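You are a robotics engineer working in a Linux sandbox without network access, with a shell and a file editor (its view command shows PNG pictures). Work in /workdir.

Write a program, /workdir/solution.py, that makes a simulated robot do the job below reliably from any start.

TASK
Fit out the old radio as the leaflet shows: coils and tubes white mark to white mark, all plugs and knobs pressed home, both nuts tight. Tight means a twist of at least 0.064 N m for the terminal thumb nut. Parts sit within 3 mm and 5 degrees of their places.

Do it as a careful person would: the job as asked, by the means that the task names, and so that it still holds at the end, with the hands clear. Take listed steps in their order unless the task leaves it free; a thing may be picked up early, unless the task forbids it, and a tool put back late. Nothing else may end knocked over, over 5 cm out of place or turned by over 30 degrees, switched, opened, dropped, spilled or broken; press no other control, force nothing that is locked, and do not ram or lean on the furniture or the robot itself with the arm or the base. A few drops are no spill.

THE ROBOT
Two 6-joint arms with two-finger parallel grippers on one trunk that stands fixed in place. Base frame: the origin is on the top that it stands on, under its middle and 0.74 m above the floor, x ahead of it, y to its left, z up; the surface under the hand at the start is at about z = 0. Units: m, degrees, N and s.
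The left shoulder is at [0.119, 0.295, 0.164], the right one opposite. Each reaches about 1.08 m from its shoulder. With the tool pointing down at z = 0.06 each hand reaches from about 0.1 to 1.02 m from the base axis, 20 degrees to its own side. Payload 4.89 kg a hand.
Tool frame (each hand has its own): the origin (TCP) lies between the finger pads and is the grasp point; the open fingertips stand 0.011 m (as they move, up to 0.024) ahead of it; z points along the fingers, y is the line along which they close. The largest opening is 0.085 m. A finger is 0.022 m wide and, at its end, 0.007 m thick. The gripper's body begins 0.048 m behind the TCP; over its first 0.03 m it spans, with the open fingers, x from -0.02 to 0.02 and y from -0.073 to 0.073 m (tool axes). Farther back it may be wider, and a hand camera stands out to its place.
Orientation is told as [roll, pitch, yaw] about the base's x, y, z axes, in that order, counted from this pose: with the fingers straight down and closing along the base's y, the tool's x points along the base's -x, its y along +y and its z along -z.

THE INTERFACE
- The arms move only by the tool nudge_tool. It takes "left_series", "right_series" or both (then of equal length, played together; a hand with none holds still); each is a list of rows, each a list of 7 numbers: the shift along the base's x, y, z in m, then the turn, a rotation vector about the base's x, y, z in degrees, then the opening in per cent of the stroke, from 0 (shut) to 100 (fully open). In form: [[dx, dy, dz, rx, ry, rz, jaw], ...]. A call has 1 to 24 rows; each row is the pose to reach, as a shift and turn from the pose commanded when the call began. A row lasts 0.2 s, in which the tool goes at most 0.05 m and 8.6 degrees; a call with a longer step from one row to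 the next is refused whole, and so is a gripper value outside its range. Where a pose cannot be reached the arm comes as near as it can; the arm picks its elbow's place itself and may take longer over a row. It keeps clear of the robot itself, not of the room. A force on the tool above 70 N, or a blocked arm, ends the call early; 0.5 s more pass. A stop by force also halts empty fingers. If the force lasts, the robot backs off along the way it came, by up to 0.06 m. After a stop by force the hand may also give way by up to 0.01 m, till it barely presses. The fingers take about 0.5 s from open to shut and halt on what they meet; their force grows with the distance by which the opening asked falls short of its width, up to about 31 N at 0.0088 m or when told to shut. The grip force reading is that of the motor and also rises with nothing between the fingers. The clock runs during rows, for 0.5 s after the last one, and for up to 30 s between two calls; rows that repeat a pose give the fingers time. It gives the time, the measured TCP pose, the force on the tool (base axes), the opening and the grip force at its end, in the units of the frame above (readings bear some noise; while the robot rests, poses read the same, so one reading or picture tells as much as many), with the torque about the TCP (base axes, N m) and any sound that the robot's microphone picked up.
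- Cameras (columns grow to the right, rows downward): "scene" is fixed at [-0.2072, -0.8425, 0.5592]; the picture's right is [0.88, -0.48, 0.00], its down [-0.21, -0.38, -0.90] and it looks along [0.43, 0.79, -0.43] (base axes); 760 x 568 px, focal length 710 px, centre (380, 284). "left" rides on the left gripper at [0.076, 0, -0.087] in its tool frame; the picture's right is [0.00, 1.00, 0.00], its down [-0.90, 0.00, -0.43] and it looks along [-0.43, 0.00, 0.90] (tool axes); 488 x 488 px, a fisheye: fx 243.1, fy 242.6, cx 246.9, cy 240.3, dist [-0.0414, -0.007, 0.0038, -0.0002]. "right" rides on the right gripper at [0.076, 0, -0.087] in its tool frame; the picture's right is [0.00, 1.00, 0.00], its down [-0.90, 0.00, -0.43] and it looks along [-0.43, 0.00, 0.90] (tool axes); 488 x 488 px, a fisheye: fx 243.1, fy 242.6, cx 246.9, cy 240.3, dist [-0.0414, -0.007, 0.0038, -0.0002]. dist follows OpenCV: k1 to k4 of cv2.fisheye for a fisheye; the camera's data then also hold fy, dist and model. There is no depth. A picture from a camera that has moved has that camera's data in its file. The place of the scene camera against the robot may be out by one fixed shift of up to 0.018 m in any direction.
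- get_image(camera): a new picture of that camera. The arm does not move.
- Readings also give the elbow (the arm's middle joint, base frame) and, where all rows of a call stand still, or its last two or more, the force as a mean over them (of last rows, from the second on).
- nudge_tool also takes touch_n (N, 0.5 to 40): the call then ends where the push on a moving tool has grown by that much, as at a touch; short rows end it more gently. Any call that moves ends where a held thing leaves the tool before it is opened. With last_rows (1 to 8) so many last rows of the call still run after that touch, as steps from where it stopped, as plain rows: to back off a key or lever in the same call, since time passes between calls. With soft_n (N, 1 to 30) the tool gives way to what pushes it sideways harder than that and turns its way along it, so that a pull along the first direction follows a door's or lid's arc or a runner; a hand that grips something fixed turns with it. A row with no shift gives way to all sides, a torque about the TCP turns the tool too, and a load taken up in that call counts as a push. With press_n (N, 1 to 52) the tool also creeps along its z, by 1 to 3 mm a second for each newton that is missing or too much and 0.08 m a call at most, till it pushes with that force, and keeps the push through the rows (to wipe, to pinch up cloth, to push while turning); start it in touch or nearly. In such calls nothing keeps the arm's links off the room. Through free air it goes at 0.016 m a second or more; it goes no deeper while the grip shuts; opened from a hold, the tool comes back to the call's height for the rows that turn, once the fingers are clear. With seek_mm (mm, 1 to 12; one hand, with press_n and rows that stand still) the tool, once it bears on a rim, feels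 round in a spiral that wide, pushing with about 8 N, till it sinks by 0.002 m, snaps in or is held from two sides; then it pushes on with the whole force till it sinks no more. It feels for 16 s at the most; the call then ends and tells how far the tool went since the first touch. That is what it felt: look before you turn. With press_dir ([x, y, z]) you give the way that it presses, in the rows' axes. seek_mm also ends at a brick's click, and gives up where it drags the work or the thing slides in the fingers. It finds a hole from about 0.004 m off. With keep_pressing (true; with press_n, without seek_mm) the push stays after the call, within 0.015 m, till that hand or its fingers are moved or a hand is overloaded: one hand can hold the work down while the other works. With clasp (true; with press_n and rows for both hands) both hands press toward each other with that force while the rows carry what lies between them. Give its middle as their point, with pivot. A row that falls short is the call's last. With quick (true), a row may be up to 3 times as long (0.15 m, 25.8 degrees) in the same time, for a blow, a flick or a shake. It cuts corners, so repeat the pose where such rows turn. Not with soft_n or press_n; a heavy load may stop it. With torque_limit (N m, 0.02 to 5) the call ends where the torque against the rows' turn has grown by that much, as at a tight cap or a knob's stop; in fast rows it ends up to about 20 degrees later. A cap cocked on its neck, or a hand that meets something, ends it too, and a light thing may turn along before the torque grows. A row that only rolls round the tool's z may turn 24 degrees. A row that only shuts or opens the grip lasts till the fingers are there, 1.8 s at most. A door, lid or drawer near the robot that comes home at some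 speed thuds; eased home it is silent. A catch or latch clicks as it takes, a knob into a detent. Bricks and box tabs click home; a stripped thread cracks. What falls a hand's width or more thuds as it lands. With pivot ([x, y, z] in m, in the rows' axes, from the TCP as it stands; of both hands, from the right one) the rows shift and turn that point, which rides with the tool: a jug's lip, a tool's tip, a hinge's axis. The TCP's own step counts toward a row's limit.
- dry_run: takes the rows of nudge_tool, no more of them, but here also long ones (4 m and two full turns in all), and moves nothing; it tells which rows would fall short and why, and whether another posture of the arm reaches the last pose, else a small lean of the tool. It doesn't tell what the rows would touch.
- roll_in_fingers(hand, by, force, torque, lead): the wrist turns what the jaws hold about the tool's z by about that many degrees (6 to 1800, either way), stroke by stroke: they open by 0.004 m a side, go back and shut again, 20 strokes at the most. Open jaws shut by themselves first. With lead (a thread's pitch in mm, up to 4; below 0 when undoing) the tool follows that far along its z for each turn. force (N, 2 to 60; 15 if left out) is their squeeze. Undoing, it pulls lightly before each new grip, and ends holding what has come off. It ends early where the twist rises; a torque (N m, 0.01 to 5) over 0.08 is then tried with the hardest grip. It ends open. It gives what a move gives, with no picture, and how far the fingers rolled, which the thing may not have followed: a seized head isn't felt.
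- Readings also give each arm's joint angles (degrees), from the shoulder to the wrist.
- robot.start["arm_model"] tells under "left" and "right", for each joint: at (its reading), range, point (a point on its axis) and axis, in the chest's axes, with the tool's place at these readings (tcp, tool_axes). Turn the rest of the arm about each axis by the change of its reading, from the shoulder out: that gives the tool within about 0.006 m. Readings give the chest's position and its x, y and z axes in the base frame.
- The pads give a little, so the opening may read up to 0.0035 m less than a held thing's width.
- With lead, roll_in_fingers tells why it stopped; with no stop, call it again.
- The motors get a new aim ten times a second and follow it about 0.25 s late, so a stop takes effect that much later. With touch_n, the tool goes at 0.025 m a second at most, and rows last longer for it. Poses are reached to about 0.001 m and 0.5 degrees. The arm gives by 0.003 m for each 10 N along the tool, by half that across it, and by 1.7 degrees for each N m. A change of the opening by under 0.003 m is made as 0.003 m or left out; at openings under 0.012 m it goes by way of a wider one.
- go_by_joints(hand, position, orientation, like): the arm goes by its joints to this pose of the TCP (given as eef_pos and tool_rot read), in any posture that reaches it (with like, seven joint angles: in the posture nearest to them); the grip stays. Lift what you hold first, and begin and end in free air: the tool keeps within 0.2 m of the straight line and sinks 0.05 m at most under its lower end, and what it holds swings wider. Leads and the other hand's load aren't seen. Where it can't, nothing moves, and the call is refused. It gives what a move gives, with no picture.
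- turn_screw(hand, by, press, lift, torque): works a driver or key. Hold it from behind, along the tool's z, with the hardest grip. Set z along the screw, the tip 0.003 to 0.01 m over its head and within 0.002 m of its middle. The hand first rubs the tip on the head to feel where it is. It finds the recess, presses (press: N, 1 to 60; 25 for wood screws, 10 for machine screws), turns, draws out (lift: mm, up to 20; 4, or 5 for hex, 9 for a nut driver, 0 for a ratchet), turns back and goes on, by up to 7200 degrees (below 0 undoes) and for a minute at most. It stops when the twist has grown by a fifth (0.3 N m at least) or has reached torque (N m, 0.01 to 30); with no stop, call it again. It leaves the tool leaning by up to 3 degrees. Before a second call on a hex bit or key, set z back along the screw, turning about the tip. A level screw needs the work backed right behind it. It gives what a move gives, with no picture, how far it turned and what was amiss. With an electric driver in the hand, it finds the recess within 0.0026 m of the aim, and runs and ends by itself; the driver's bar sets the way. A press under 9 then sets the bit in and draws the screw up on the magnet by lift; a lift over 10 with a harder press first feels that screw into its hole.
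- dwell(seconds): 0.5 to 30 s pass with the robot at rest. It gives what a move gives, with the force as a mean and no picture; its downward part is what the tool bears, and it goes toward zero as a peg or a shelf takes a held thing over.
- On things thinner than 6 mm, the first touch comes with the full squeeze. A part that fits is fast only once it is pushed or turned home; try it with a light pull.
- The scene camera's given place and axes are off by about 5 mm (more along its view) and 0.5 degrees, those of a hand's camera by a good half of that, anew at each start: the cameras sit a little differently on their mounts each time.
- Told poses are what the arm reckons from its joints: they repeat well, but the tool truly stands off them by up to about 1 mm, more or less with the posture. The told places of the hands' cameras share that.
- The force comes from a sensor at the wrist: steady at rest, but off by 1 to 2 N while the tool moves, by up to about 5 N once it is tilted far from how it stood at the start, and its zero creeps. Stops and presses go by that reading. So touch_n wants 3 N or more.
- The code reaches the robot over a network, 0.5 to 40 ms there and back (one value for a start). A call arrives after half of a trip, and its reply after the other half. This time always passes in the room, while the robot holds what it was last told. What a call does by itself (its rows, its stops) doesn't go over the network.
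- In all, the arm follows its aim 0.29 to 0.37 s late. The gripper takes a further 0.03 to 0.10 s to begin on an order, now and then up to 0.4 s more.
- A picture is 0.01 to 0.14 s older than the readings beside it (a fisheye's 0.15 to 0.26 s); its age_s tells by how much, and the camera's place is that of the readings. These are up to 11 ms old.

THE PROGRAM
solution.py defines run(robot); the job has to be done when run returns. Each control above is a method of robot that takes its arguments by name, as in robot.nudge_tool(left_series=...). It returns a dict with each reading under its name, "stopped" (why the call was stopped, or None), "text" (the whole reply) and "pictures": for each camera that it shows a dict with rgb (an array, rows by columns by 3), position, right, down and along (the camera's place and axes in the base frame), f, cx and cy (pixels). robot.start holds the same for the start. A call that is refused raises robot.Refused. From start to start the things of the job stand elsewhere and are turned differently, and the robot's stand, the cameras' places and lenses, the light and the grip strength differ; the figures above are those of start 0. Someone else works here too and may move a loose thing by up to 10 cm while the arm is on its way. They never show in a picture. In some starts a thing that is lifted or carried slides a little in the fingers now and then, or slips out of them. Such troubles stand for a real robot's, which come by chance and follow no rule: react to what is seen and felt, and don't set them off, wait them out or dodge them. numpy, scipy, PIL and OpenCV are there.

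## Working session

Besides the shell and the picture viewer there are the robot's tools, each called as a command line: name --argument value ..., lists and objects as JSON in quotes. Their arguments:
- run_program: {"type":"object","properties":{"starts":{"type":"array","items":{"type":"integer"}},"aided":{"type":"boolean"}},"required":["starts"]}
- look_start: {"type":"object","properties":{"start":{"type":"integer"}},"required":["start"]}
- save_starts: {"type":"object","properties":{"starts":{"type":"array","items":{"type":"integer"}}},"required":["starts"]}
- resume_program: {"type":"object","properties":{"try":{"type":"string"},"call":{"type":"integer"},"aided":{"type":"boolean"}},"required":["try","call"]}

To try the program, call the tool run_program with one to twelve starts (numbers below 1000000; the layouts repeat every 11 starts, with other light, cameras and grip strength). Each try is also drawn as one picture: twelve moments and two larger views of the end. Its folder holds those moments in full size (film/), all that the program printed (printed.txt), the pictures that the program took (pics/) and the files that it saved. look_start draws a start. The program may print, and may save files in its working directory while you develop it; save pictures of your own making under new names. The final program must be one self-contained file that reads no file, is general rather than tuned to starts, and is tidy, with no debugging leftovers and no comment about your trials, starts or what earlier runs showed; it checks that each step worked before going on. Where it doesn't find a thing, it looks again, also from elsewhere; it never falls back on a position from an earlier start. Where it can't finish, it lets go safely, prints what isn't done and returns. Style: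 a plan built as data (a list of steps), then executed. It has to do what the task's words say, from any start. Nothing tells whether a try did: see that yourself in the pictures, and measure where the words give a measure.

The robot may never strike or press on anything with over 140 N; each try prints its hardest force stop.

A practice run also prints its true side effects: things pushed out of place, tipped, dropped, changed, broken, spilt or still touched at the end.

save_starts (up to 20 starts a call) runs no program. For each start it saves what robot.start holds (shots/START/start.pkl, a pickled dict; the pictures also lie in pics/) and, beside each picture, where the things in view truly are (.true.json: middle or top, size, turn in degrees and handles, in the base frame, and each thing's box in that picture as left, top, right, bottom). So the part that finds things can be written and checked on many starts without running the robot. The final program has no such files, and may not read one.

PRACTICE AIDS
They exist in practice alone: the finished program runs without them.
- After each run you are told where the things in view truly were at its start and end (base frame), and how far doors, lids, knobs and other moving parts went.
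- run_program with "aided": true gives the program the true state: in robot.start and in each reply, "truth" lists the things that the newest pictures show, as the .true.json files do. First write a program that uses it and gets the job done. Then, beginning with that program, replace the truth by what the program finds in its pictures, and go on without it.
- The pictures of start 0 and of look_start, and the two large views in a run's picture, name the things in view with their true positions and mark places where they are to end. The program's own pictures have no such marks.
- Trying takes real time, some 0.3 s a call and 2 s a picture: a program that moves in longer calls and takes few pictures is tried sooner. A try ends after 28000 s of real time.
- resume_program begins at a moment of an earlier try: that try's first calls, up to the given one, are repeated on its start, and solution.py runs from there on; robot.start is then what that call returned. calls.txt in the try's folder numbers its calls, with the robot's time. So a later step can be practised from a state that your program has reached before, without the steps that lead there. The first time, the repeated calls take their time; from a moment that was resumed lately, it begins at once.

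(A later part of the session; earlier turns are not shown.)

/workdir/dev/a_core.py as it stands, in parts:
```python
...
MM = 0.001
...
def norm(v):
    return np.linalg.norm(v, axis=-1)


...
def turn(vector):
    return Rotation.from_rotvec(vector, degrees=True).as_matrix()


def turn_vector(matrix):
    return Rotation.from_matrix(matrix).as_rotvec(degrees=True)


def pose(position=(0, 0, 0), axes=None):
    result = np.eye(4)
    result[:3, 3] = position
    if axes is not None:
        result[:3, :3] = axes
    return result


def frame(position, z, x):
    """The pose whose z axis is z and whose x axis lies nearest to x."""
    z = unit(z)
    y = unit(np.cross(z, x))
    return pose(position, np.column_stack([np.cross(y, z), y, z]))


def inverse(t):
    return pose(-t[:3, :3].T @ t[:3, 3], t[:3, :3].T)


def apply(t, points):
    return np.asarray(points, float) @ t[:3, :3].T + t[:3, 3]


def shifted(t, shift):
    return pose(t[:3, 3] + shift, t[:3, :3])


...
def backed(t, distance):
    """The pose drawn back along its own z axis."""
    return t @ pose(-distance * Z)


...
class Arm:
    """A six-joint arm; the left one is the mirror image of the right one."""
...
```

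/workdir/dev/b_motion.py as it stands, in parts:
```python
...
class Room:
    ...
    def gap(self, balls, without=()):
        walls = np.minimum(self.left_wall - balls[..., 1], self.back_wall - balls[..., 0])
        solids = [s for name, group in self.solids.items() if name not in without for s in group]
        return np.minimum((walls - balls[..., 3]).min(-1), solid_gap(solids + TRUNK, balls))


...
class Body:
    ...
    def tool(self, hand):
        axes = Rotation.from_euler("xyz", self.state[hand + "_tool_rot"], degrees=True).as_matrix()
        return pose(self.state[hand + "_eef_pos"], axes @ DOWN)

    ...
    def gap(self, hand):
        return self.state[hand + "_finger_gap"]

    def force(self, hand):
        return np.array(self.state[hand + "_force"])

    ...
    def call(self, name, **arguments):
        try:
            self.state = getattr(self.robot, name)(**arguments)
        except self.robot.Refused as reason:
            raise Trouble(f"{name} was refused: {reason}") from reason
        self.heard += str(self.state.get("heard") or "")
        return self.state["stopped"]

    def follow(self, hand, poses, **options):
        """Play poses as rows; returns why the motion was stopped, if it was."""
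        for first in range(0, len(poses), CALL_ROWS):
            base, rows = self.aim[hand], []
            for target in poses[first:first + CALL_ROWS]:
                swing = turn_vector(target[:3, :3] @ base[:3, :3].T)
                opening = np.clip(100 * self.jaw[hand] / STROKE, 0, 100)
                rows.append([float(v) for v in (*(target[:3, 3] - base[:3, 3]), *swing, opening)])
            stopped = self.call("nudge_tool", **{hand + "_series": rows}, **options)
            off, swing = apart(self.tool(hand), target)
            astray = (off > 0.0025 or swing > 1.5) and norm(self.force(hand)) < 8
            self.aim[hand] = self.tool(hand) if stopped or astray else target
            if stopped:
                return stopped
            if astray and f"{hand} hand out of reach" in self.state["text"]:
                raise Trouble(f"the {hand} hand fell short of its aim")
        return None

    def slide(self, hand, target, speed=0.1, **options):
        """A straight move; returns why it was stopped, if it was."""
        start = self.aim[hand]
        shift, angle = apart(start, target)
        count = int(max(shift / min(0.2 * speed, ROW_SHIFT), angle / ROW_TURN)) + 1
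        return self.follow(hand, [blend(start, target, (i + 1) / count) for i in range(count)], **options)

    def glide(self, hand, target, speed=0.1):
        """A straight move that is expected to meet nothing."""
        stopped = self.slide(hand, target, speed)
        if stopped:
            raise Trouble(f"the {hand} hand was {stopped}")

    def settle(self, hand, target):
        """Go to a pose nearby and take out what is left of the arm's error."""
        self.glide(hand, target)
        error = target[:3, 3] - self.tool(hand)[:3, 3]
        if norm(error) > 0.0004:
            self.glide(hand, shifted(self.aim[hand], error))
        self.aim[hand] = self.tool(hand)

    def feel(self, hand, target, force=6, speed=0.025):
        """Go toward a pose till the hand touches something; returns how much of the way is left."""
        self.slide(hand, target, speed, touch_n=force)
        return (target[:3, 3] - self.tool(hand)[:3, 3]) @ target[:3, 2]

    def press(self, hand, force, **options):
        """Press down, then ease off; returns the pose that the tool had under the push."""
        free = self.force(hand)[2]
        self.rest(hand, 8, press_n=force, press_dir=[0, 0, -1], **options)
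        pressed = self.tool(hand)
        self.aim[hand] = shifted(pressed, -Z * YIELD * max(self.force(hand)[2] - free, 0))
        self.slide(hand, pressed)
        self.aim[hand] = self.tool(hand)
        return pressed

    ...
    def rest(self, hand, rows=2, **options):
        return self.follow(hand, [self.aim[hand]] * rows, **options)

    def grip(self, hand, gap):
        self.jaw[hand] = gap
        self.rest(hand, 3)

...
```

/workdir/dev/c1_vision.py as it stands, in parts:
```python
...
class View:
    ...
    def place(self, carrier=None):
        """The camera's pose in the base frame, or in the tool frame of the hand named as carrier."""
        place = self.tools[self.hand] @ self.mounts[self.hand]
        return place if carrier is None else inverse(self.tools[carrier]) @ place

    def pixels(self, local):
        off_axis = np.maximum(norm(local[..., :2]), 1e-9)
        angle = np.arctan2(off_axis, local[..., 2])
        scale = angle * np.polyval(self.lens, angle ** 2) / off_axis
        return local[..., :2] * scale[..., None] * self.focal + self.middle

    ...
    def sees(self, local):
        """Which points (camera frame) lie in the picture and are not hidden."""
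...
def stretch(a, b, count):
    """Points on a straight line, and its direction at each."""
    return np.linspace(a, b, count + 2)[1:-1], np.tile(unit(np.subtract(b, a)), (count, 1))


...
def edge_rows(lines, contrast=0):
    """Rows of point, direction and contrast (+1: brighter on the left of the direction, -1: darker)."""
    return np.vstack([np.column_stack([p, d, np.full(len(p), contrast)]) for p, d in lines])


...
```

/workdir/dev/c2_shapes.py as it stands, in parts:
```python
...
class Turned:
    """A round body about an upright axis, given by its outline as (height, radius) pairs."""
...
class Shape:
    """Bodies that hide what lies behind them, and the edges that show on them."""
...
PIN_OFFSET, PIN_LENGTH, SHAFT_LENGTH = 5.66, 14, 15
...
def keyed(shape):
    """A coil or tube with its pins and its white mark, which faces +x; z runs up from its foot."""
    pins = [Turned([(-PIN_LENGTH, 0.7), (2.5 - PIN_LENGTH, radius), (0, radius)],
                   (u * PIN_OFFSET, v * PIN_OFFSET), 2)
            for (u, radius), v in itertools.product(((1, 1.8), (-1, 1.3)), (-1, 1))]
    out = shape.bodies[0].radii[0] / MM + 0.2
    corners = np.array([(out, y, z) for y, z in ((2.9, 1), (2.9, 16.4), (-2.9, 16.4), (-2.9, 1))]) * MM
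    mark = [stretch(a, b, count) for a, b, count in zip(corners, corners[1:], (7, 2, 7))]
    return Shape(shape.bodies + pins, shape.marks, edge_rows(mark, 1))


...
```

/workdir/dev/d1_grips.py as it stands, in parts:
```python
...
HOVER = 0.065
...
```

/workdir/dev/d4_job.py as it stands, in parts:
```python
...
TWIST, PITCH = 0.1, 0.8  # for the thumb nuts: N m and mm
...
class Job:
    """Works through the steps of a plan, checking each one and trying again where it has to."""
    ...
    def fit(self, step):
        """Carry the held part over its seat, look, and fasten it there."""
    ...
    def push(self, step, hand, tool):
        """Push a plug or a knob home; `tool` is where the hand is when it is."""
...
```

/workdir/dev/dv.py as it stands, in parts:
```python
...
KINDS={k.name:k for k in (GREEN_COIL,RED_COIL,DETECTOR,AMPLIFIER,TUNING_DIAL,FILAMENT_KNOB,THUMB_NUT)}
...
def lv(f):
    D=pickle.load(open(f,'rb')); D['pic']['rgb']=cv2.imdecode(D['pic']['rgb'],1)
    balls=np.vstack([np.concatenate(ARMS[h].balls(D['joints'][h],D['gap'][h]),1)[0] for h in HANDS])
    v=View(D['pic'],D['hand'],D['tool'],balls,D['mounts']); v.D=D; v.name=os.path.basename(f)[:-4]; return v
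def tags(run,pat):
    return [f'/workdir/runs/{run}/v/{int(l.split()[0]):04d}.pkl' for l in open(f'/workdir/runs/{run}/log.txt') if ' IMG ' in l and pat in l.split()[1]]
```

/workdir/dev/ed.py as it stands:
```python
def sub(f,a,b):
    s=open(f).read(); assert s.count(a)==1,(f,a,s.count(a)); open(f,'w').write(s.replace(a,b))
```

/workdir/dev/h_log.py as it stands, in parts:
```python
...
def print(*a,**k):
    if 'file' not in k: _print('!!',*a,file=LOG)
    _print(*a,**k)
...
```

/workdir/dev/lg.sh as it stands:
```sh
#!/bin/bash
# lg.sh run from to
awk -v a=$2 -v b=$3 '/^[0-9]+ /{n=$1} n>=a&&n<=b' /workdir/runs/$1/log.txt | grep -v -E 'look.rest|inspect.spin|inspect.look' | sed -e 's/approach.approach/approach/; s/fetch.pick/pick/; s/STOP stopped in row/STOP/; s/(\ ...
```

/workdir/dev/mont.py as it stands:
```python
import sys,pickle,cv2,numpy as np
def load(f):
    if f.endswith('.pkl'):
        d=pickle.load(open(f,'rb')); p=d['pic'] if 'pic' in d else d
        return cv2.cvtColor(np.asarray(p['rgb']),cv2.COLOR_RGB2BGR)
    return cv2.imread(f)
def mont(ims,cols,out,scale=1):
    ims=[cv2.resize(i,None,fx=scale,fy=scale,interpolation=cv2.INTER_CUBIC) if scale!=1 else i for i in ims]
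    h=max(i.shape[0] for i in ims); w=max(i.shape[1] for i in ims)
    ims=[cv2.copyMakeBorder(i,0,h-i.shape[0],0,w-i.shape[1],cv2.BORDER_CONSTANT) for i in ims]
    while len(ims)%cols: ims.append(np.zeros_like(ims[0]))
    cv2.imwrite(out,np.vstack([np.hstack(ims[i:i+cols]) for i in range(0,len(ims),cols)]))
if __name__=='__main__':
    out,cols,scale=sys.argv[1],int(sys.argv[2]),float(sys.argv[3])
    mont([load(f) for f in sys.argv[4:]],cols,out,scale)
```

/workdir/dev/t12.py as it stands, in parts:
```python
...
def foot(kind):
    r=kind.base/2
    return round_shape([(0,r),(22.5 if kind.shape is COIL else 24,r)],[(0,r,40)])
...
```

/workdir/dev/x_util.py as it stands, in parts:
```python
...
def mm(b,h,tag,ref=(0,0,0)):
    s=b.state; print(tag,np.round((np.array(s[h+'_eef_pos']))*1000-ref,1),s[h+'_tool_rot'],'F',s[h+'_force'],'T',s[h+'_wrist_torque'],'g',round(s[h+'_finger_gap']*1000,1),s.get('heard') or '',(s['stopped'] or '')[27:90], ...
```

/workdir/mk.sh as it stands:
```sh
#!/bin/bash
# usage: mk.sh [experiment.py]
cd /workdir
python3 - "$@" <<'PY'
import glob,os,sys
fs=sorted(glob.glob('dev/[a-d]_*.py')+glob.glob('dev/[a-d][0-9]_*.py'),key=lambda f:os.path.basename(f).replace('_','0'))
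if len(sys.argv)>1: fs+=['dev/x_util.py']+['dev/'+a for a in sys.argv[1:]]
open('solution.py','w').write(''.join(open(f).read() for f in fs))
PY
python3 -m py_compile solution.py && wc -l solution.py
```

View /workdir/pics/m1.png

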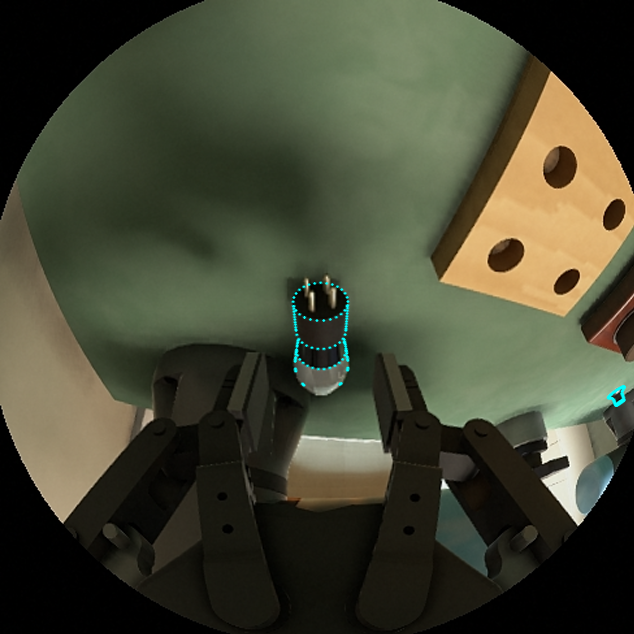

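```bash
cd /workdir/dev; ls ../shots | tr '\n' ' '; python3 - <<'EOF'
from dv import *
for s in range(11):
    S=pickle.load(open(f'/workdir/shots/{s}/start.pkl','rb')); print(s,Arm('left',S).shoulder,Arm('right',S).shoulder,S['chest position'])
D=pickle.load(open('/workdir/runs/012_start31/v/0322.pkl','rb'))
print([(t['name'],t['centre'],t['yaw'],t['tilt']) for t in D['truth']]); print(D['joints'])
v=lv('/workdir/runs/012_start31/v/0322.pkl')
import json
for f in sorted(glob.glob('/workdir/runs/012_start31/v/00[0-3]*.pkl')):
    v=lv(f); L=apply(inverse(v.place()),np.array([0.15,0.34,0.02]))
    print(v.name,v.hand,v.pixels(L),v.sees(L),norm(L))
EOF
```

```text
0 1 10 2 3 4 5 6 7 8 9 0 [ 0.0602 -0.42    0.164 ] [ 0.0602 -0.42    0.164 ] [0.0002, 0.0, 0.164]
1 [ 0.0601 -0.4199  0.164 ] [ 0.0601 -0.4201  0.164 ] [0.0001, -0.0001, 0.164]
2 [ 0.06   -0.4201  0.164 ] [ 0.06   -0.4199  0.164 ] [0.0, 0.0001, 0.164]
3 [ 0.0602 -0.42    0.1643] [ 0.0602 -0.42    0.1643] [0.0002, -0.0, 0.1643]
4 [ 0.0599 -0.4198  0.164 ] [ 0.0599 -0.4202  0.164 ] [-0.0001, -0.0002, 0.164]
5 [ 0.06   -0.42    0.1641] [ 0.06   -0.42    0.1641] [-0.0, -0.0, 0.1641]
6 [ 0.06   -0.42    0.1639] [ 0.06   -0.42    0.1639] [0.0, -0.0, 0.1639]
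7 [ 0.0601 -0.4199  0.1641] [ 0.0601 -0.4201  0.1641] [0.0001, -0.0001, 0.1641]
8 [ 0.0601 -0.42    0.164 ] [ 0.0601 -0.42    0.164 ] [0.0001, 0.0, 0.164]
9 [ 0.0599 -0.4199  0.164 ] [ 0.0599 -0.4201  0.164 ] [-0.0001, -0.0001, 0.164]
10 [ 0.0601 -0.42    0.164 ] [ 0.0601 -0.42    0.164 ] [0.0001, 0.0, 0.164]
[('breadboard radio', [0.311, -0.05, 0.033], -92.0, 0), ('green radio coil', [0.368, 0.089, 0.068], -92.0, 2), ('red radio coil', [0.364, -0.024, 0.068], -92.0, 0), ('detector tube', [0.362, -0.08, 0.081], -92.0, 0), ('amplifier tube', [0.175, 0.361, 0.017], -67.0, 88), ('amplifier tube', [0.361, -0.135, 0.081], -92.0, 1), ('amplifier tube', [0.366, 0.032, 0.081], -92.0, 1), ('tuning dial', [0.559, -0.321, 0.013], -177.0, 0), ('tuning dial', [0.468, -0.162, 0.013], -176.0, 0), ('filament knob', [0.099, -0.259, 0.013], -124.0, 0), ('terminal thumb nut', [0.445, -0.047, 0.006], 10.0, 0), ('terminal thumb nut', [0.326, -0.326, 0.006], -23.0, 0), ('tube holder', [0.333, 0.255, 0.01], -90.0, 0), ('leaflet', [0.632, -0.03, 0.133], -90.0, 0)]
{'left': array([-25.8, -30.3, 148.3,  95.9,  94.4, 169.1]), 'right': array([ 24.6,  -9.4, 122.9, 113.8,  90.1,  87.3])}
0002 left [206.8898 -35.9795] False 0.523880234404773
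0004 right [487.4043  35.1486] False 0.8273783052509897
0007 left [221.3624 -10.7587] False 0.4456348954020544
0010 left [232.8588  76.0241] True 0.3641035155007432
0013 left [368.1846 149.7321] True 0.40025353215181
0016 left [387.8321  30.407 ] False 0.48371890597742817
0019 right [508.5937  96.9496] False 0.8448992957743543
0022 right [507.8645 153.8826] False 0.7881170281119422
0025 right [471.568  175.3645] True 0.6033929233923778
0029 right [458.9603  67.7654] False 0.6086983325096266
0032 right [119.2609 -53.1742] False 0.40948277131034466
0035 right [503.5906 131.0176] False 0.44978794422224394
0038 right [325.7664 402.1251] False 0.53491219345571
```

```bash
cd /workdir; cat > dev/e8.py <<'EOF'
PLAN=PLAN[-2:]
def screw(self, step, hand, tool):
    body = self.body
    body.settle(hand, shifted(tool, 0.016 * Z))
    left = body.feel(hand, tool, 4, 0.008); print('left',left)
    self.handler.hold = body.load[hand] = None
    extra_=0
    for _ in range(8):
        body.call("roll_in_fingers", hand=hand, by=720, lead=PITCH, torque=TWIST if not extra_ else TWIST*1.3)
        body.aim[hand], body.jaw[hand] = body.tool(hand), body.gap(hand)
        mm(body,hand,'rolled',tool[:3,3]*1000); print('   ',repr(body.state['stopped']),[l for l in body.state['text'].split('\n') if not l.startswith(('left_','right_','chest','truth')) and 'allow' not in l])
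        if body.state["fingers rolled"] < 700:
            extra_+=1
            if extra_>=(1 if step is PLAN[0] else 2): break
    body.glide(hand, shifted(body.aim[hand], HOVER * Z))
Job.screw=screw
EOF
./mk.sh e8.py h_log.py
```

```text
1916 solution.py
```

run_program --starts '[29,32]' --aided true

```text
start 29: the program ran to its end; ended at 481 s after 120 calls; force stops 0; side effects: none; picture: runs/015_start29/film.png
truly, at the start (base frame, m): breadboard radio middle [0.215, -0.075, 0.033], turned -100.0 degrees; green radio coil middle [0.536, 0.332, 0.017], turned 79.0 degrees; red radio coil middle [0.114, 0.19, 0.017], turned 55.0 degrees; detector tube middle [0.431, -0.005, 0.017], turned 154.0 degrees; amplifier tube middle [0.178, 0.35, 0.017], turned -37.0 degrees; amplifier tube middle [0.406, 0.11, 0.017], turned -123.0 degrees; amplifier tube middle [0.294, 0.366, 0.02], turned 37.0 degrees; tuning dial middle [0.197, -0.325, 0.013], turned 179.0 degrees; tuning dial middle [0.441, -0.242, 0.013], turned -48.0 degrees; filament knob middle [0.436, -0.116, 0.013], turned -96.0 degrees; terminal thumb nut middle [0.363, -0.338, 0.006], turned 149.0 degrees; terminal thumb nut middle [0.356, -0.463, 0.006], turned 60.0 degrees; leaflet middle [0.622, -0.04, 0.133], turned -90.0 degrees; tube holder middle [0.333, 0.255, 0.01], turned -90.0 degrees
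truly, at the end (base frame, m): breadboard radio middle [0.214, -0.075, 0.033], turned -100.0 degrees; green radio coil middle [0.536, 0.332, 0.017], turned 79.0 degrees; red radio coil middle [0.114, 0.19, 0.017], turned 55.0 degrees; detector tube middle [0.431, -0.005, 0.017], turned 154.0 degrees; amplifier tube middle [0.178, 0.35, 0.017], turned -37.0 degrees; amplifier tube middle [0.406, 0.11, 0.017], turned -123.0 degrees; amplifier tube middle [0.294, 0.366, 0.02], turned 37.0 degrees; tuning dial middle [0.197, -0.325, 0.013], turned 179.0 degrees; tuning dial middle [0.441, -0.242, 0.013], turned -48.0 degrees; filament knob middle [0.436, -0.116, 0.013], turned -96.0 degrees; terminal thumb nut middle [0.149, -0.165, 0.043], turned 151.0 degrees; terminal thumb nut middle [0.141, -0.214, 0.043], turned -20.0 degrees; leaflet middle [0.622, -0.04, 0.133], turned -90.0 degrees; tube holder middle [0.333, 0.255, 0.01], turned -90.0 degrees
left 0.00402897655142711
rolled [-0.3  0.4  1.8] [0.3, 0.8, -99.8] F [-0.3, 0.5, -0.1] T [-0.07, -0.06, 0.02] g 26.0  
    None ['time_s: 120.3', 'fingers rolled: 720.0', 'strokes: 5']
rolled [-0.4  0.5 -0.3] [0.7, 0.4, -99.5] F [0.0, 0.5, -0.1] T [-0.07, -0.02, 0.03] g 26.0  
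    None ['time_s: 169.2', 'fingers rolled: 720.0', 'strokes: 5']
rolled [-0.4 -0.  -3. ] [0.8, -0.7, -49.8] F [0.1, 1.0, -0.4] T [-0.12, 0.01, 0.02] g 26.0   to the torque asked for
    'the twist at the wrist rose to the torque asked for' ['time_s: 225.0', 'fingers rolled: 673.0', 'strokes: 6', 'stopped: the twist at the wrist rose to the torque asked for']
thumb nut on terminal 2: the right hand was stopped in row 5 (right hand): the held thing left the tool; the commanded pose is now the measured one
The thumb nut has slipped out of the right hand.
left 0.004091695159159896
rolled [-0.   0.2  2. ] [0.1, 0.7, 155.2] F [-0.9, -0.8, -0.9] T [0.1, -0.14, -0.01] g 28.0  
    None ['time_s: 344.6', 'fingers rolled: 720.0', 'strokes: 5']
rolled [-0.4  0.5 -0.5] [0.7, 0.1, 154.5] F [-0.3, -0.4, -0.5] T [0.05, -0.04, -0.02] g 27.7  
    None ['time_s: 392.9', 'fingers rolled: 720.0', 'strokes: 5']
rolled [ 0.2  0.3 -3.1] [0.5, -0.3, 154.6] F [-0.9, -1.3, -1.2] T [0.18, -0.11, -0.02] g 26.9  
    None ['time_s: 441.2', 'fingers rolled: 720.0', 'strokes: 5']
rolled [-0.2  0.3 -3.2] [-0.3, 0.0, -36.9] F [-1.1, -0.7, -0.8] T [0.1, -0.14, -0.02] g 26.0   to the torque asked for
    'the twist at the wrist rose to the torque asked for' ['time_s: 460.3', 'fingers rolled: 8.0', 'strokes: 2', 'stopped: the twist at the wrist rose to the torque asked for']
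rolled [-0.3  0.4 -3.2] [-0.2, 0.0, -43.8] F [-0.7, -0.7, -0.7] T [0.09, -0.1, -0.02] g 26.0   to the torque asked for
    'the twist at the wrist rose to the torque asked for' ['time_s: 471.7', 'fingers rolled: 0.0', 'strokes: 2', 'stopped: the twist at the wrist rose to the torque asked for']
The radio is fitted out.
wall 956 sim 480.9 calls 120

start 32: the program ran to its end; ended at 424 s after 89 calls; force stops 0; side effects: none; picture: runs/015_start32/film.png
truly, at the start (base frame, m): breadboard radio middle [0.311, -0.028, 0.033], turned -91.0 degrees; green radio coil middle [0.127, 0.127, 0.017], turned 122.0 degrees; red radio coil middle [0.518, 0.189, 0.017], turned -22.0 degrees; detector tube middle [0.457, 0.107, 0.017], turned 85.0 degrees; amplifier tube middle [0.433, 0.417, 0.017], turned 124.0 degrees; amplifier tube middle [0.386, 0.426, 0.017], turned -46.0 degrees; amplifier tube middle [0.086, 0.265, 0.017], turned -54.0 degrees; tuning dial middle [0.4, -0.438, 0.013], turned 61.0 degrees; tuning dial middle [0.21, -0.407, 0.013], turned -129.0 degrees; filament knob middle [0.461, -0.197, 0.013], turned -63.0 degrees; terminal thumb nut middle [0.347, -0.352, 0.006], turned -173.0 degrees; terminal thumb nut middle [0.323, -0.284, 0.006], turned 19.0 degrees; leaflet middle [0.622, -0.04, 0.133], turned -90.0 degrees; tube holder middle [0.333, 0.255, 0.01], turned -90.0 degrees
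truly, at the end (base frame, m): breadboard radio middle [0.311, -0.028, 0.033], turned -91.0 degrees; green radio coil middle [0.127, 0.127, 0.017], turned 122.0 degrees; red radio coil middle [0.518, 0.189, 0.017], turned -22.0 degrees; detector tube middle [0.457, 0.107, 0.017], turned 85.0 degrees; amplifier tube middle [0.433, 0.417, 0.017], turned 124.0 degrees; amplifier tube middle [0.386, 0.426, 0.017], turned -46.0 degrees; amplifier tube middle [0.086, 0.265, 0.017], turned -54.0 degrees; tuning dial middle [0.4, -0.438, 0.013], turned 61.0 degrees; tuning dial middle [0.21, -0.407, 0.013], turned -129.0 degrees; filament knob middle [0.461, -0.197, 0.013], turned -63.0 degrees; terminal thumb nut middle [0.261, -0.177, 0.043], turned -173.0 degrees; terminal thumb nut middle [0.261, -0.127, 0.043], turned 23.0 degrees; leaflet middle [0.622, -0.04, 0.133], turned -90.0 degrees; tube holder middle [0.333, 0.255, 0.01], turned -90.0 degrees
left 0.005549705849820533
rolled [-0.2 -0.2  3. ] [-0.4, -0.4, -120.8] F [0.1, -0.2, 0.0] T [0.02, 0.02, -0.01] g 27.7  
    None ['time_s: 118.3', 'fingers rolled: 720.0', 'strokes: 5']
rolled [-0.3 -0.3  0.5] [-0.6, 0.0, -120.8] F [0.1, -0.1, 0.6] T [0.01, 0.03, 0.0] g 27.7  
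    None ['time_s: 164.9', 'fingers rolled: 720.0', 'strokes: 5']
rolled [-0.2  0.1 -0. ] [-0.1, 0.3, -120.9] F [-0.6, 0.1, 0.3] T [-0.03, -0.1, -0.01] g 26.7  
    None ['time_s: 212.2', 'fingers rolled: 720.0', 'strokes: 5']
rolled [ 0.2 -0.1 -0.1] [0.5, -0.3, 47.5] F [-0.6, -0.1, 0.3] T [0.02, -0.09, -0.01] g 25.7   to the torque asked for
    'the twist at the wrist rose to the torque asked for' ['time_s: 231.0', 'fingers rolled: 1.0', 'strokes: 2', 'stopped: the twist at the wrist rose to the torque asked for']
left 0.005640349429897804
rolled [-0.6 -0.5  2.8] [0.5, 0.0, 44.7] F [-0.6, -0.4, 0.0] T [0.05, -0.11, -0.01] g 26.7  
    None ['time_s: 298.8', 'fingers rolled: 720.0', 'strokes: 6']
rolled [-0.8 -0.7  0.7] [0.9, 0.6, 44.8] F [-0.7, -0.1, 0.5] T [0.01, -0.11, -0.02] g 25.7  
    None ['time_s: 347.5', 'fingers rolled: 720.0', 'strokes: 6']
rolled [-0.5  0.  -1.3] [0.9, 0.6, 44.1] F [-0.5, -0.3, 0.6] T [0.05, -0.09, -0.01] g 25.7  
    None ['time_s: 396.4', 'fingers rolled: 720.0', 'strokes: 6']
rolled [-0.8  0.1 -1.3] [0.7, 0.7, 32.6] F [0.0, -0.1, 0.2] T [0.01, 0.0, -0.01] g 25.7   to the torque asked for
    'the twist at the wrist rose to the torque asked for' ['time_s: 407.5', 'fingers rolled: 9.0', 'strokes: 2', 'stopped: the twist at the wrist rose to the torque asked for']
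rolled [-1.   0.2 -1.3] [0.4, 0.7, 27.7] F [-0.7, 0.0, 0.0] T [0.0, -0.1, -0.01] g 25.7   to the torque asked for
    'the twist at the wrist rose to the torque asked for' ['time_s: 418.3', 'fingers rolled: 1.0', 'strokes: 2', 'stopped: the twist at the wrist rose to the torque asked for']
The radio is fitted out.
wall 832 sim 424.2 calls 89
```

```bash
cd /workdir; n=$(grep -B1 'held thing left' runs/015_start29/log.txt | grep -oE '^[0-9]+' | tail -1); dev/lg.sh 015_start29 $((n-3)) $((n+50)) 200 | grep -v IMG; python3 - <<'EOF'
import pickle
S=pickle.load(open('/workdir/shots/0/start.pkl','rb')); print(S['arm_model']['left']['range'])
EOF
```

```text
72 pick.settle.glide r t=232.7 [357.7, -463.1, 70.6] [0.0, -0.1, -45.0] F [0.1, 0.6, -0.2] g 33.9 0.0    
73 pick.feel r t=235.3 [356.9, -463.0, 25.5] [0.0, -0.1, -45.0] F [0.2, 0.6, -0.1] g 33.9 0.0 {'touch_n': 6}   
74 pick.shut.grip.rest r t=236.8 [357.0, -463.0, 25.6] [0.0, -0.1, -45.0] F [0.7, 0.7, 0.2] g 17.1 24.9    
   hold right thumb nut lay down [0.1, -0.0, 25.7] axis [-0.002, -0.0, -1.0] x 0.0
75 pick.glide r t=238.3 [356.6, -463.0, 90.8] [0.0, -0.2, -45.0] F [0.4, 0.2, -0.4] g 0.0 19.7  STOP 5 : the held thing left the tool
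!! thumb nut on terminal 2: the right hand was stopped in row 5 : the held thing left the tool
!! The thumb nut has slipped out of the right hand.
76 notice_loss.let_go.grip.rest r t=239.7 [356.7, -463.0, 90.7] [0.0, -0.2, -45.0] F [0.5, 0.3, -0.1] g 19.9 0.0    
77 pick.search.watch.travel.drive r t=242.3 [432.0, -512.5, 284.9] [-0.2, 0.2, -0.1] F [0.0, 0.6, -0.8] g 85.1 0.1    
80 pick.search.watch.travel.drive r t=244.9 [452.5, -412.9, 284.7] [-0.2, 0.2, -0.2] F [0.2, 0.0, -0.5] g 85.1 0.0    
   grasp thumb nut right INDIRECT at [352.0, -472.3, 5.4] tilt 0 w 18.0 spare 0.016
83 pick.approach.travel.drive r t=248.6 [351.4, -472.3, 90.4] [0.0, 0.0, 15.0] F [0.3, 0.9, -0.4] g 33.9 0.1    
   fit pick.approach.confirm.fit_resting sup 0.73 d [0.7, -0.0, -0.0] [0.0, 0.0, 0.0] cam 
86 pick.settle.glide r t=250.5 [352.6, -472.4, 70.6] [0.0, 0.1, 15.0] F [0.2, 0.6, -0.2] g 33.9 0.2    
87 pick.feel r t=252.9 [352.5, -472.2, 25.9] [0.0, 0.0, 15.0] F [0.0, 0.7, 0.2] g 33.9 0.1 {'touch_n': 6}   
88 pick.shut.grip.rest r t=254.4 [352.5, -472.2, 25.9] [0.0, 0.0, 15.0] F [0.2, 0.6, 0.0] g 17.9 25.0    
   hold right thumb nut lay down [-0.1, -0.0, 25.9] axis [0.0, 0.0, -1.0] x 0.0
89 pick.glide r t=256.1 [352.3, -472.1, 90.5] [0.0, 0.1, 15.0] F [0.3, 0.5, -0.9] g 17.9 24.8    
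90 lay_down.travel.drive r t=257.9 [350.3, -419.5, 91.2] [0.0, 0.0, 0.3] F [0.7, 0.7, -0.6] g 17.9 24.8    
91 lay_down.glide r t=259.0 [350.0, -419.7, 56.5] [0.0, -0.1, 0.3] F [0.1, 0.6, -0.5] g 17.9 24.3    
92 lay_down.feel r t=262.1 [350.1, -419.8, 25.9] [0.0, 0.0, 0.3] F [0.7, 0.2, 0.3] g 17.9 24.9 {'touch_n': 4} STOP 12 : touch
93 lay_down.let_go.grip.rest r t=263.6 [350.1, -419.8, 25.8] [0.0, 0.0, 0.3] F [0.1, 0.5, 0.1] g 33.9 0.1    
94 lay_down.glide r t=265.1 [349.9, -419.6, 90.9] [0.0, -0.1, -0.2] F [0.3, 0.6, -0.4] g 33.9 0.1    
   grasp thumb nut left direct at [350.0, -420.0, 5.4] tilt 0 w 18.0 spare 0.016
95 pick.approach.travel.make_way.drive r t=268.1 [567.4, -373.3, 347.0] [-0.2, -0.2, 16.8] F [0.0, 0.9, -0.2] g 33.9 0.2    
96 pick.approach.travel.drive l t=271.5 [349.8, -420.0, 90.4] [0.0, -0.2, 90.0] F [-1.0, 0.2, -1.2] g 34.4 0.1    
   fit pick.approach.confirm.fit_resting sup 0.82 d [-0.1, 0.9, -0.0] [0.0, 0.0, 0.0] cam 
99 pick.settle.glide l t=273.5 [349.6, -418.6, 70.5] [0.1, -0.2, 90.1] F [-0.3, -0.4, -0.9] g 34.4 0.1    
100 pick.settle.glide l t=274.3 [349.5, -418.7, 70.7] [0.0, -0.2, 90.0] F [-0.1, -0.3, -0.6] g 34.4 0.1    
101 pick.feel l t=277.0 [350.4, -419.8, 25.7] [0.0, -0.2, 90.0] F [-0.4, -0.5, -0.3] g 34.4 0.1 {'touch_n': 6}   
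102 pick.shut.grip.rest l t=278.4 [350.2, -419.5, 26.2] [0.2, 0.1, 90.1] F [-0.7, -0.2, -0.4] g 17.9 24.7    
   hold left thumb nut fit [-0.4, 0.0, 26.2] axis [0.002, 0.0, -1.0] x 0.0
103 pick.glide l t=280.1 [350.6, -419.9, 91.3] [0.2, 0.1, 90.1] F [-0.6, -0.3, -0.7] g 17.9 24.5    
104 fit.travel.make_way.drive r t=284.9 [83.9, 38.6, 542.9] [0.0, -0.2, 96.5] F [0.5, 0.4, -0.3] g 33.9 0.0    
105 fit.travel.drive l t=291.1 [503.8, 307.4, 629.0] [0.3, 0.0, 155.1] F [-0.2, -0.7, -1.4] g 17.9 24.4    
106 fit.travel.drive l t=296.6 [362.8, -138.5, 272.2] [0.1, 0.4, 21.3] F [-0.4, -0.7, -0.5] g 17.9 24.9    
107 fit.travel.drive l t=298.6 [142.1, -214.5, 118.2] [0.0, 0.4, -24.8] F [-0.8, -0.6, -1.7] g 17.9 25.0    
   fit fit.refit_radio sup 0.77 d [0.4, -0.3, -0.0] [-0.0, -0.0, 0.0] cam 
   fit fit.refit sup 0.75 d [-1.0, -0.0, -0.0] [0.0, -0.5, 0.0] cam 
   home tool [141.7, -214.2, 63.5]
110 fit.screw.settle.glide l t=300.6 [142.3, -215.1, 80.2] [0.0, 0.4, -24.8] F [-1.1, -0.3, -0.7] g 17.9 24.8    
111 fit.screw.settle.glide l t=301.5 [141.7, -213.7, 78.9] [0.0, 0.4, -24.8] F [-0.4, -0.4, -0.5] g 17.9 25.1    
112 fit.screw.feel l t=303.9 [141.4, -214.0, 67.6] [0.1, -0.1, -24.8] F [0.0, 0.2, -0.4] g 17.9 24.6 {'touch_n': 4} STOP 9 : touch
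!! left 0.004091695159159896
113 fit.screw l t=344.6 [141.7, -214.0, 65.5] [0.1, 0.7, 155.2] F [-0.9, -0.8, -0.9] g 28.0 0.0 {'by': 720, 'lead': 0.8, 'torque': 0.1}   fingers rolled: 720.0 | strokes: 5
!! rolled [-0.   0.2  2. ] [0.1, 0.7, 155.2] F [-0.9, -0.8, -0.9] T [0.1, -0.14, -0.01] g 28.0  
!!     None ['time_s: 344.6', 'fingers rolled: 720.0', 'strokes: 5']
114 fit.screw l t=392.9 [141.3, -213.7, 63.0] [0.7, 0.1, 154.5] F [-0.3, -0.4, -0.5] g 27.7 0.1 {'by': 720, 'lead': 0.8, 'torque': 0.1}   fingers rolled: 720.0 | strokes: 5
!! rolled [-0.4  0.5 -0.5] [0.7, 0.1, 154.5] F [-0.3, -0.4, -0.5] T [0.05, -0.04, -0.02] g 27.7  
!!     None ['time_s: 392.9', 'fingers rolled: 720.0', 'strokes: 5']
115 fit.screw l t=441.2 [141.9, -213.9, 60.4] [0.5, -0.3, 154.6] F [-0.9, -1.3, -1.2] g 26.9 0.1 {'by': 720, 'lead': 0.8, 'torque': 0.1}   fingers rolled: 720.0 | strokes: 5
!! rolled [ 0.2  0.3 -3.1] [0.5, -0.3, 154.6] F [-0.9, -1.3, -1.2] T [0.18, -0.11, -0.02] g 26.9  
!!     None ['time_s: 441.2', 'fingers rolled: 720.0', 'strokes: 5']
116 fit.screw l t=460.3 [141.5, -213.9, 60.3] [-0.3, 0.0, -36.9] F [-1.1, -0.7, -0.8] g 26.0 0.0 {'by': 720, 'lead': 0.8, 'torque': 0.1} STOP the twist at the wrist rose to the torque asked for  finge
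!! rolled [-0.2  0.3 -3.2] [-0.3, 0.0, -36.9] F [-1.1, -0.7, -0.8] T [0.1, -0.14, -0.02] g 26.0   to the torque asked for
!!     'the twist at the wrist rose to the torque asked for' ['time_s: 460.3', 'fingers rolled: 8.0', 'strokes: 2', 'stopped: the twist at the wrist rose to the torque asked for']
117 fit.screw l t=471.7 [141.4, -213.8, 60.3] [-0.2, 0.0, -43.8] F [-0.7, -0.7, -0.7] g 26.0 0.0 {'by': 720, 'lead': 0.8, 'torque': 0.13} STOP the twist at the wrist rose to the torque asked for  fing
!! rolled [-0.3  0.4 -3.2] [-0.2, 0.0, -43.8] F [-0.7, -0.7, -0.7] T [0.09, -0.1, -0.02] g 26.0   to the torque asked for
!!     'the twist at the wrist rose to the torque asked for' ['time_s: 471.7', 'fingers rolled: 0.0', 'strokes: 2', 'stopped: the twist at the wrist rose to the torque asked for']
118 fit.screw.glide l t=473.2 [141.4, -213.8, 125.2] [-0.2, 0.0, -43.8] F [-0.4, -0.3, -1.1] g 26.0 0.0    
119 _run_module_as_main._run_code.clear_away.park.drive l t=477.2 [520.9, 202.8, 346.4] [-0.1, 0.1, 16.6] F [-0.7, -0.7, -0.5] g 26.0 0.1    
120 _run_module_as_main._run_code.clear_away.park.drive r t=480.9 [521.0, -202.9, 346.2] [0.1, -0.4, 36.3] F [0.1, 0.4, -0.3] g 33.9 0.1    
!! The radio is fitted out.
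[[-170.0, 170.0], [-95.0, 112.0], [0.0, 0.0], [2.0, 164.0], [-66.0, 273.0], [-170.0, 170.0], [-175.0, 175.0]]
```

```bash
cd /workdir/dev; cat > t16.py <<'EOF'
from dv import *
def locate(kind,grip,views,hand,sigma,angles):
    pinch=pose(grip[:3,3]+grip[:3,2]*((0.012*Z-grip[:3,3])@grip[:3,2]))
    return [(a,)+fit(kind.shape,pinch@pose(axes=turn(Y*a))@inverse(pinch)@grip,views,sigma,(9,6,4,3,2,1.5),hand)[:2] for a in angles]
A=[0,12,-12,25,-25,40,-40,55,-55,70,-70,85,-85]
t0=time.time()
for run in ['012_start%d'%s for s in (22,23,24,26,27,30,32)]:
    fs=tags(run,'hand_over.look')[:12 if '32' not in run else 4]; out=[]
    for a,b in zip(fs[::2],fs[1::2]):
        va,vb=lv(a),lv(b); h,k,g,st=va.D['hold']; o=k[:3]
        for vs in ([va],[va,vb]):
            r=locate(KINDS[k],g,vs,h,[0.005,0.001,0.005,1,8,0],A); ang=lambda T: turn_vector((T@inverse(g))[:3,:3])[1]
            alt=max([x for x in r if abs(ang(x[1]))>15],key=lambda x:x[2])
            o+=f" {r[0][2]:.2f}/{alt[2]:.2f}@{ang(alt[1]):.0f}"
        out.append(o)
    print(run[-2:],' | '.join(out),flush=True)
print(time.time()-t0)
EOF
python3 t16.py; grep -h -A2 'fit inspect' ../runs/012_start24/log.txt ../runs/012_start30/log.txt | grep 'fit insp' | cut -c1-90 | awk '{printf "%s ",$4}'
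```

```text
22 gre 0.55/0.57@44 0.56/0.35@44 | red 0.59/0.44@54 0.61/0.32@16 | det 0.67/0.58@42 0.56/0.47@18 | amp 0.44/0.40@59 0.45/0.35@33 | amp 0.42/0.51@41 0.49/0.34@22 | amp 0.38/0.48@27 0.49/0.30@20
23 gre 0.61/0.59@43 0.60/0.35@43 | red 0.00/0.69@56 0.76/0.31@-57 | det 0.59/0.52@40 0.56/0.47@18 | amp 0.57/0.50@62 0.53/0.41@20 | amp 0.77/0.50@60 0.62/0.39@23 | amp 0.46/0.42@44 0.47/0.34@18
24 gre 0.57/0.47@43 0.60/0.36@43 | red 0.56/0.45@61 0.64/0.35@44 | det 0.59/0.58@41 0.62/0.44@21 | amp 0.51/0.47@63 0.55/0.39@18 | amp 0.52/0.42@35 0.55/0.38@18 | amp 0.71/0.47@21 0.62/0.44@22
26 gre 0.60/0.59@58 0.62/0.50@58 | red 0.61/0.58@43 0.68/0.42@66 | det 0.60/0.42@-30 0.60/0.42@21 | amp 0.00/0.76@60 0.67/0.61@17 | amp 0.48/0.41@-29 0.54/0.35@-22 | amp 0.73/0.52@17 0.67/0.51@17
27 gre 0.67/0.58@43 0.62/0.35@43 | red 0.65/0.46@45 0.59/0.32@-44 | det 0.76/0.82@21 0.55/0.73@19 | amp 0.48/0.47@59 0.50/0.38@19 | amp 0.57/0.46@33 0.51/0.44@16 | amp 0.56/0.50@40 0.50/0.45@18
30 gre 0.59/0.50@43 0.59/0.34@44 | red 0.52/0.60@58 0.57/0.40@58 | det 0.61/0.53@66 0.51/0.48@20 | amp 0.53/0.49@64 0.54/0.43@19 | amp 0.57/0.55@62 0.56/0.44@16
32 gre 0.26/0.67@75 0.27/0.70@75 | gre 0.28/0.67@75 0.28/0.69@75
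11.314569473266602
0.66 0.62 0.67 0.63 0.66 0.60 0.68 0.63 0.67 0.63 0.72 0.67 0.71 0.67 0.65 0.61 0.72 0.69 0.55 0.52 0.68 0.67 0.69 0.68 0.70 0.66 
```

```bash
cd /workdir; grep -h -E 'press_top.press.rest' runs/012_*/log.txt | awk '{gsub(/[\[\],]/,""); printf "%s%s ",$7,($0~/snap/?"s":"")}'; echo; cd dev; python3 - <<'EOF'
from ed import sub
f='b_motion.py'
sub(f,'''            astray = (off > 0.0025 or swing > 1.5) and norm(self.force(hand)) < 8
            self.aim[hand] = self.tool(hand) if stopped or astray else target
            if stopped:
                return stopped
            if astray and f"{hand} hand out of reach" in self.state["text"]:
''','''            short = f"{hand} hand out of reach" in self.state["text"]
            astray = (off > 0.0025 or swing > 1.5) and (short or norm(self.force(hand)) < 8)
            self.aim[hand] = self.tool(hand) if stopped or astray else target
            if stopped:
                return stopped
            if astray and short:
''')
sub(f,'''    def settle(self, hand, target):
        """Go to a pose nearby and take out what is left of the arm's error."""
        self.glide(hand, target)
        error = target[:3, 3] - self.tool(hand)[:3, 3]
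        if norm(error) > 0.0004:
            self.glide(hand, shifted(self.aim[hand], error))
        self.aim[hand] = self.tool(hand)
''','''    def settle(self, hand, target, tip=(0, 0, 0)):
        """Come to a pose nearby in steps, taking out the arm's error; last that at a tip in the tool frame."""
        for distance in (0.008, 0.004):
            self.glide(hand, backed(target, distance))
            self.aim[hand] = self.tool(hand)
        self.glide(hand, shifted(self.aim[hand], apply(target, tip) - apply(self.aim[hand], tip)))
''')
sub(f,'''        """Press down, then ease off; returns the pose that the tool had under the push."""
        free = self.force(hand)[2]
        self.rest(hand, 8, press_n=force, press_dir=[0, 0, -1], **options)
''','''        """Press down, then ease off; returns the height that the tool had under the push."""
        free = self.force(hand)[2]
        self.rest(hand, 12, press_n=force, press_dir=[0, 0, -1], **options)
''')
sub(f,'''        self.aim[hand] = self.tool(hand)
        return pressed
''','''        self.aim[hand] = self.tool(hand)
        return pressed[2, 3]

    def sink(self, hand, force):
        """Press down, giving way to the sides, till something snaps or the tool sinks no more."""
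        for _ in range(3):
            before = self.tool(hand)[2, 3]
            height = self.press(hand, force, soft_n=2)
            if self.snapped() or before - height < 0.001:
                break
        return height

    def snapped(self):
        return "snap" in self.heard or "click" in self.heard

    def roll(self, hand, angle, lead, **options):
        """Turn what lies between the fingers, stroke by stroke; returns how far, and why that ended early."""
        stopped = self.call("roll_in_fingers", hand=hand, by=angle, lead=lead, **options)
        self.aim[hand] = self.tool(hand)
        self.jaw[hand] = 0 if self.squeeze(hand) > 5 else self.gap(hand)
        return self.state["fingers rolled"], stopped or ""
''')
sub(f,'''    def force(self, hand):
''','''    def squeeze(self, hand):
        return self.state[hand + "_grip_force"]

    def force(self, hand):
''')
f='c2_shapes.py'
sub(f,'''    """A coil or tube with its pins and its white mark, which faces +x; z runs up from its foot."""
    pins = [Turned([(-PIN_LENGTH, 0.7), (2.5 - PIN_LENGTH, radius), (0, radius)],
                   (u * PIN_OFFSET, v * PIN_OFFSET), 2)
            for (u, radius), v in itertools.product(((1, 1.8), (-1, 1.3)), (-1, 1))]
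    out = shape.bodies[0].radii[0] / MM + 0.2
    corners = np.array([(out, y, z) for y, z in ((2.9, 1), (2.9, 16.4), (-2.9, 16.4), (-2.9, 1))]) * MM
    mark = [stretch(a, b, count) for a, b, count in zip(corners, corners[1:], (7, 2, 7))]
    return Shape(shape.bodies + pins, shape.marks, edge_rows(mark, 1))
''','''    """A coil or tube with its white mark, which faces +x; z runs up from its foot."""
    out = shape.bodies[0].radii[0] / MM + 0.3
    corners = np.array([(out, y, z) for y, z in ((2.5, 1), (2.5, 16.4), (-2.5, 16.4), (-2.5, 1))]) * MM
    mark = [stretch(a, b, count) for a, b, count in zip(corners, corners[1:], (8, 2, 8))]
    return Shape(shape.bodies, shape.marks, edge_rows(mark, 1))
''')
EOF
grep -n 'PIN_LENGTH' *.py | grep -E '^[a-d][0-9]?_'; cat t_job.py fake.py
```

```text
130.9s 157.1s 131.1 131.0 157.3 161.5 165.5 103.6 157.0 157.0 90.4s 157.6s 131.8s 156.7s 156.7 102.5s 160.4 131.1s 160.1 157.2 157.0 
c2_shapes.py:65:PIN_OFFSET, PIN_LENGTH, SHAFT_LENGTH = 5.66, 14, 15
from fake import *
import dv,fake
G=dv.__dict__
SC=pickle.load(open('SC.pkl','rb')); KN={k.name:k for k in KINDS.values()}
class F2(Fake):
    def nudge_tool(s,**kw):
        if 'press_n' in kw: s.st['heard']='snap'
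        else: s.st['heard']=None
        r=Fake.nudge_tool(s,**kw); r['text']=''; s.calls=getattr(s,'calls',0)+1; return r
    def roll_in_fingers(s,**kw):
        s.t+=160; r=dict(s.st); r['fingers rolled']=100; r['stopped']=None; return r
def go(n,seed=0,verbose=False):
    rng=np.random.default_rng(seed); rb=F2(n); job=Job(rb,PLAN); sc=job.scene; b=job.body; H=job.handler; D=SC[n]
    def survey(wanted):
        sc.watch(SURVEY[:2]); sc.room.left_wall=D['wall'][0]; v=sc.watch(SURVEY[2:])
        sc.room.left_wall,sc.room.back_wall=D['wall']; sc.room.solids['leaflet']=moved(LEAFLET,D['leaflet']@inverse(LEAFLET[0].place)); sc.set_radio(D['radio']); sc.room.solids['holder']=moved(HOLDER.bodies,D['holder'])
        for h in reversed(HANDS): sc.calibrate(h,[])
        for k,p in D['loose']: sc.add(Part(KN[k],p))
        sc.surveyed=True; print('   survey views',len(v)+2,round(rb.t))
    sc.survey=survey; sc.look=lambda h:None; sc.past_fitted=lambda v:v; sc.confirm=lambda p,v:True; sc.refit_radio=lambda v:True
    G['fit']=lambda shape,place,*a,**k:(place,0.9,np.zeros(6)); G['find_mark']=lambda *a:float(rng.uniform(0,360)); G['best_views']=lambda *a:[]
    def shut(hand,width): rb.width[hand]=width; b.grip(hand,0); return True
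    H.shut=shut; og=b.grip
    def grip(hand,gap):
        if gap>0: rb.width[hand]=0
        og(hand,gap)
    b.grip=grip; ofeel=b.feel
    def feel(hand,target,force=6,speed=0.025):
        if force==4 and speed==0.008: b.slide(hand,shifted(target,0.0075*Z)); return 0.0075
        return ofeel(hand,target,force,speed)
    b.feel=feel; oa=H.approach; log=[]
    def approach(g): log.append(f'{g.part.kind.name[:3]}:{g.hand[0]}{"" if g.direct else "*"}t{angle_between(g.tool[:3,2],-Z):.0f}w{g.width*1000:.0f}'); return oa(g)
    H.approach=approach
    t0=time.time()
    for step in PLAN:
        if not job.carry_out(step): break
    job.clear_away()
    print(n,'left',len(job.to_do),'sim',round(rb.t),'calls',rb.calls,'cpu',round(time.time()-t0),*log,flush=True)
if __name__=='__main__':
    for n in map(int,sys.argv[2:]): go(n,int(sys.argv[1]))
from dv import *
import json,re
KINDS={'green radio coil':GREEN_COIL,'red radio coil':RED_COIL,'detector tube':DETECTOR,'amplifier tube':AMPLIFIER,'tuning dial':TUNING_DIAL,'filament knob':FILAMENT_KNOB,'terminal thumb nut':THUMB_NUT}
class Fake:
    class Refused(Exception): pass
    def __init__(s,n):
        s.start=pickle.load(open(f'/workdir/shots/{n}/start.pkl','rb')); s.arms={h:Arm(h,s.start) for h in HANDS}; s.t=0; s.st=dict(s.start); s.log=[]
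        s.T={h:pose(s.start[h+'_eef_pos'],Rotation.from_euler('xyz',s.start[h+'_tool_rot'],degrees=True).as_matrix()@DOWN) for h in HANDS}; s.width={h:0 for h in HANDS}
    def nudge_tool(s,**kw):
        for h in HANDS:
            rows=kw.get(h+'_series')
            if not rows: continue
            assert len(rows)<=24
            base=prev=s.T[h]
            for r in rows:
                T=pose(base[:3,3]+r[:3],turn(r[3:6])@base[:3,:3]); d,a=apart(prev,T)
                rollonly=d<1e-3 and angle_between(prev[:3,2],T[:3,2])<0.2
                assert d<=0.05 and a<=(24 if rollonly else 8.6),(d,a)
                q=s.arms[h].solve(T); assert q is not None
                prev=T; s.t+=max(0.2,d/0.025 if 'touch_n' in kw else 0)
            s.T[h]=T; s.st[h+'_eef_pos']=T[:3,3].tolist(); s.st[h+'_tool_rot']=Rotation.from_matrix(T[:3,:3]@DOWN).as_euler('xyz',degrees=True).tolist()
            s.st[h+'_joint angles']=np.insert(q,2,0).tolist(); s.st[h+'_finger_gap']=max(r[6]/100*0.085,s.width[h])
        s.t+=0.5; s.st['time_s']=s.t; s.st['stopped']=None; return dict(s.st)
def truth(n):
    T={}
    for f in glob.glob(f'/workdir/shots/{n}/pics/*.true.json'):
        for t in json.load(open(f))['things']: T[t['name'],tuple(t['centre'])]=t
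    return list(T.values())
exec(open('/workdir/dev/x_truth.py').read())
```

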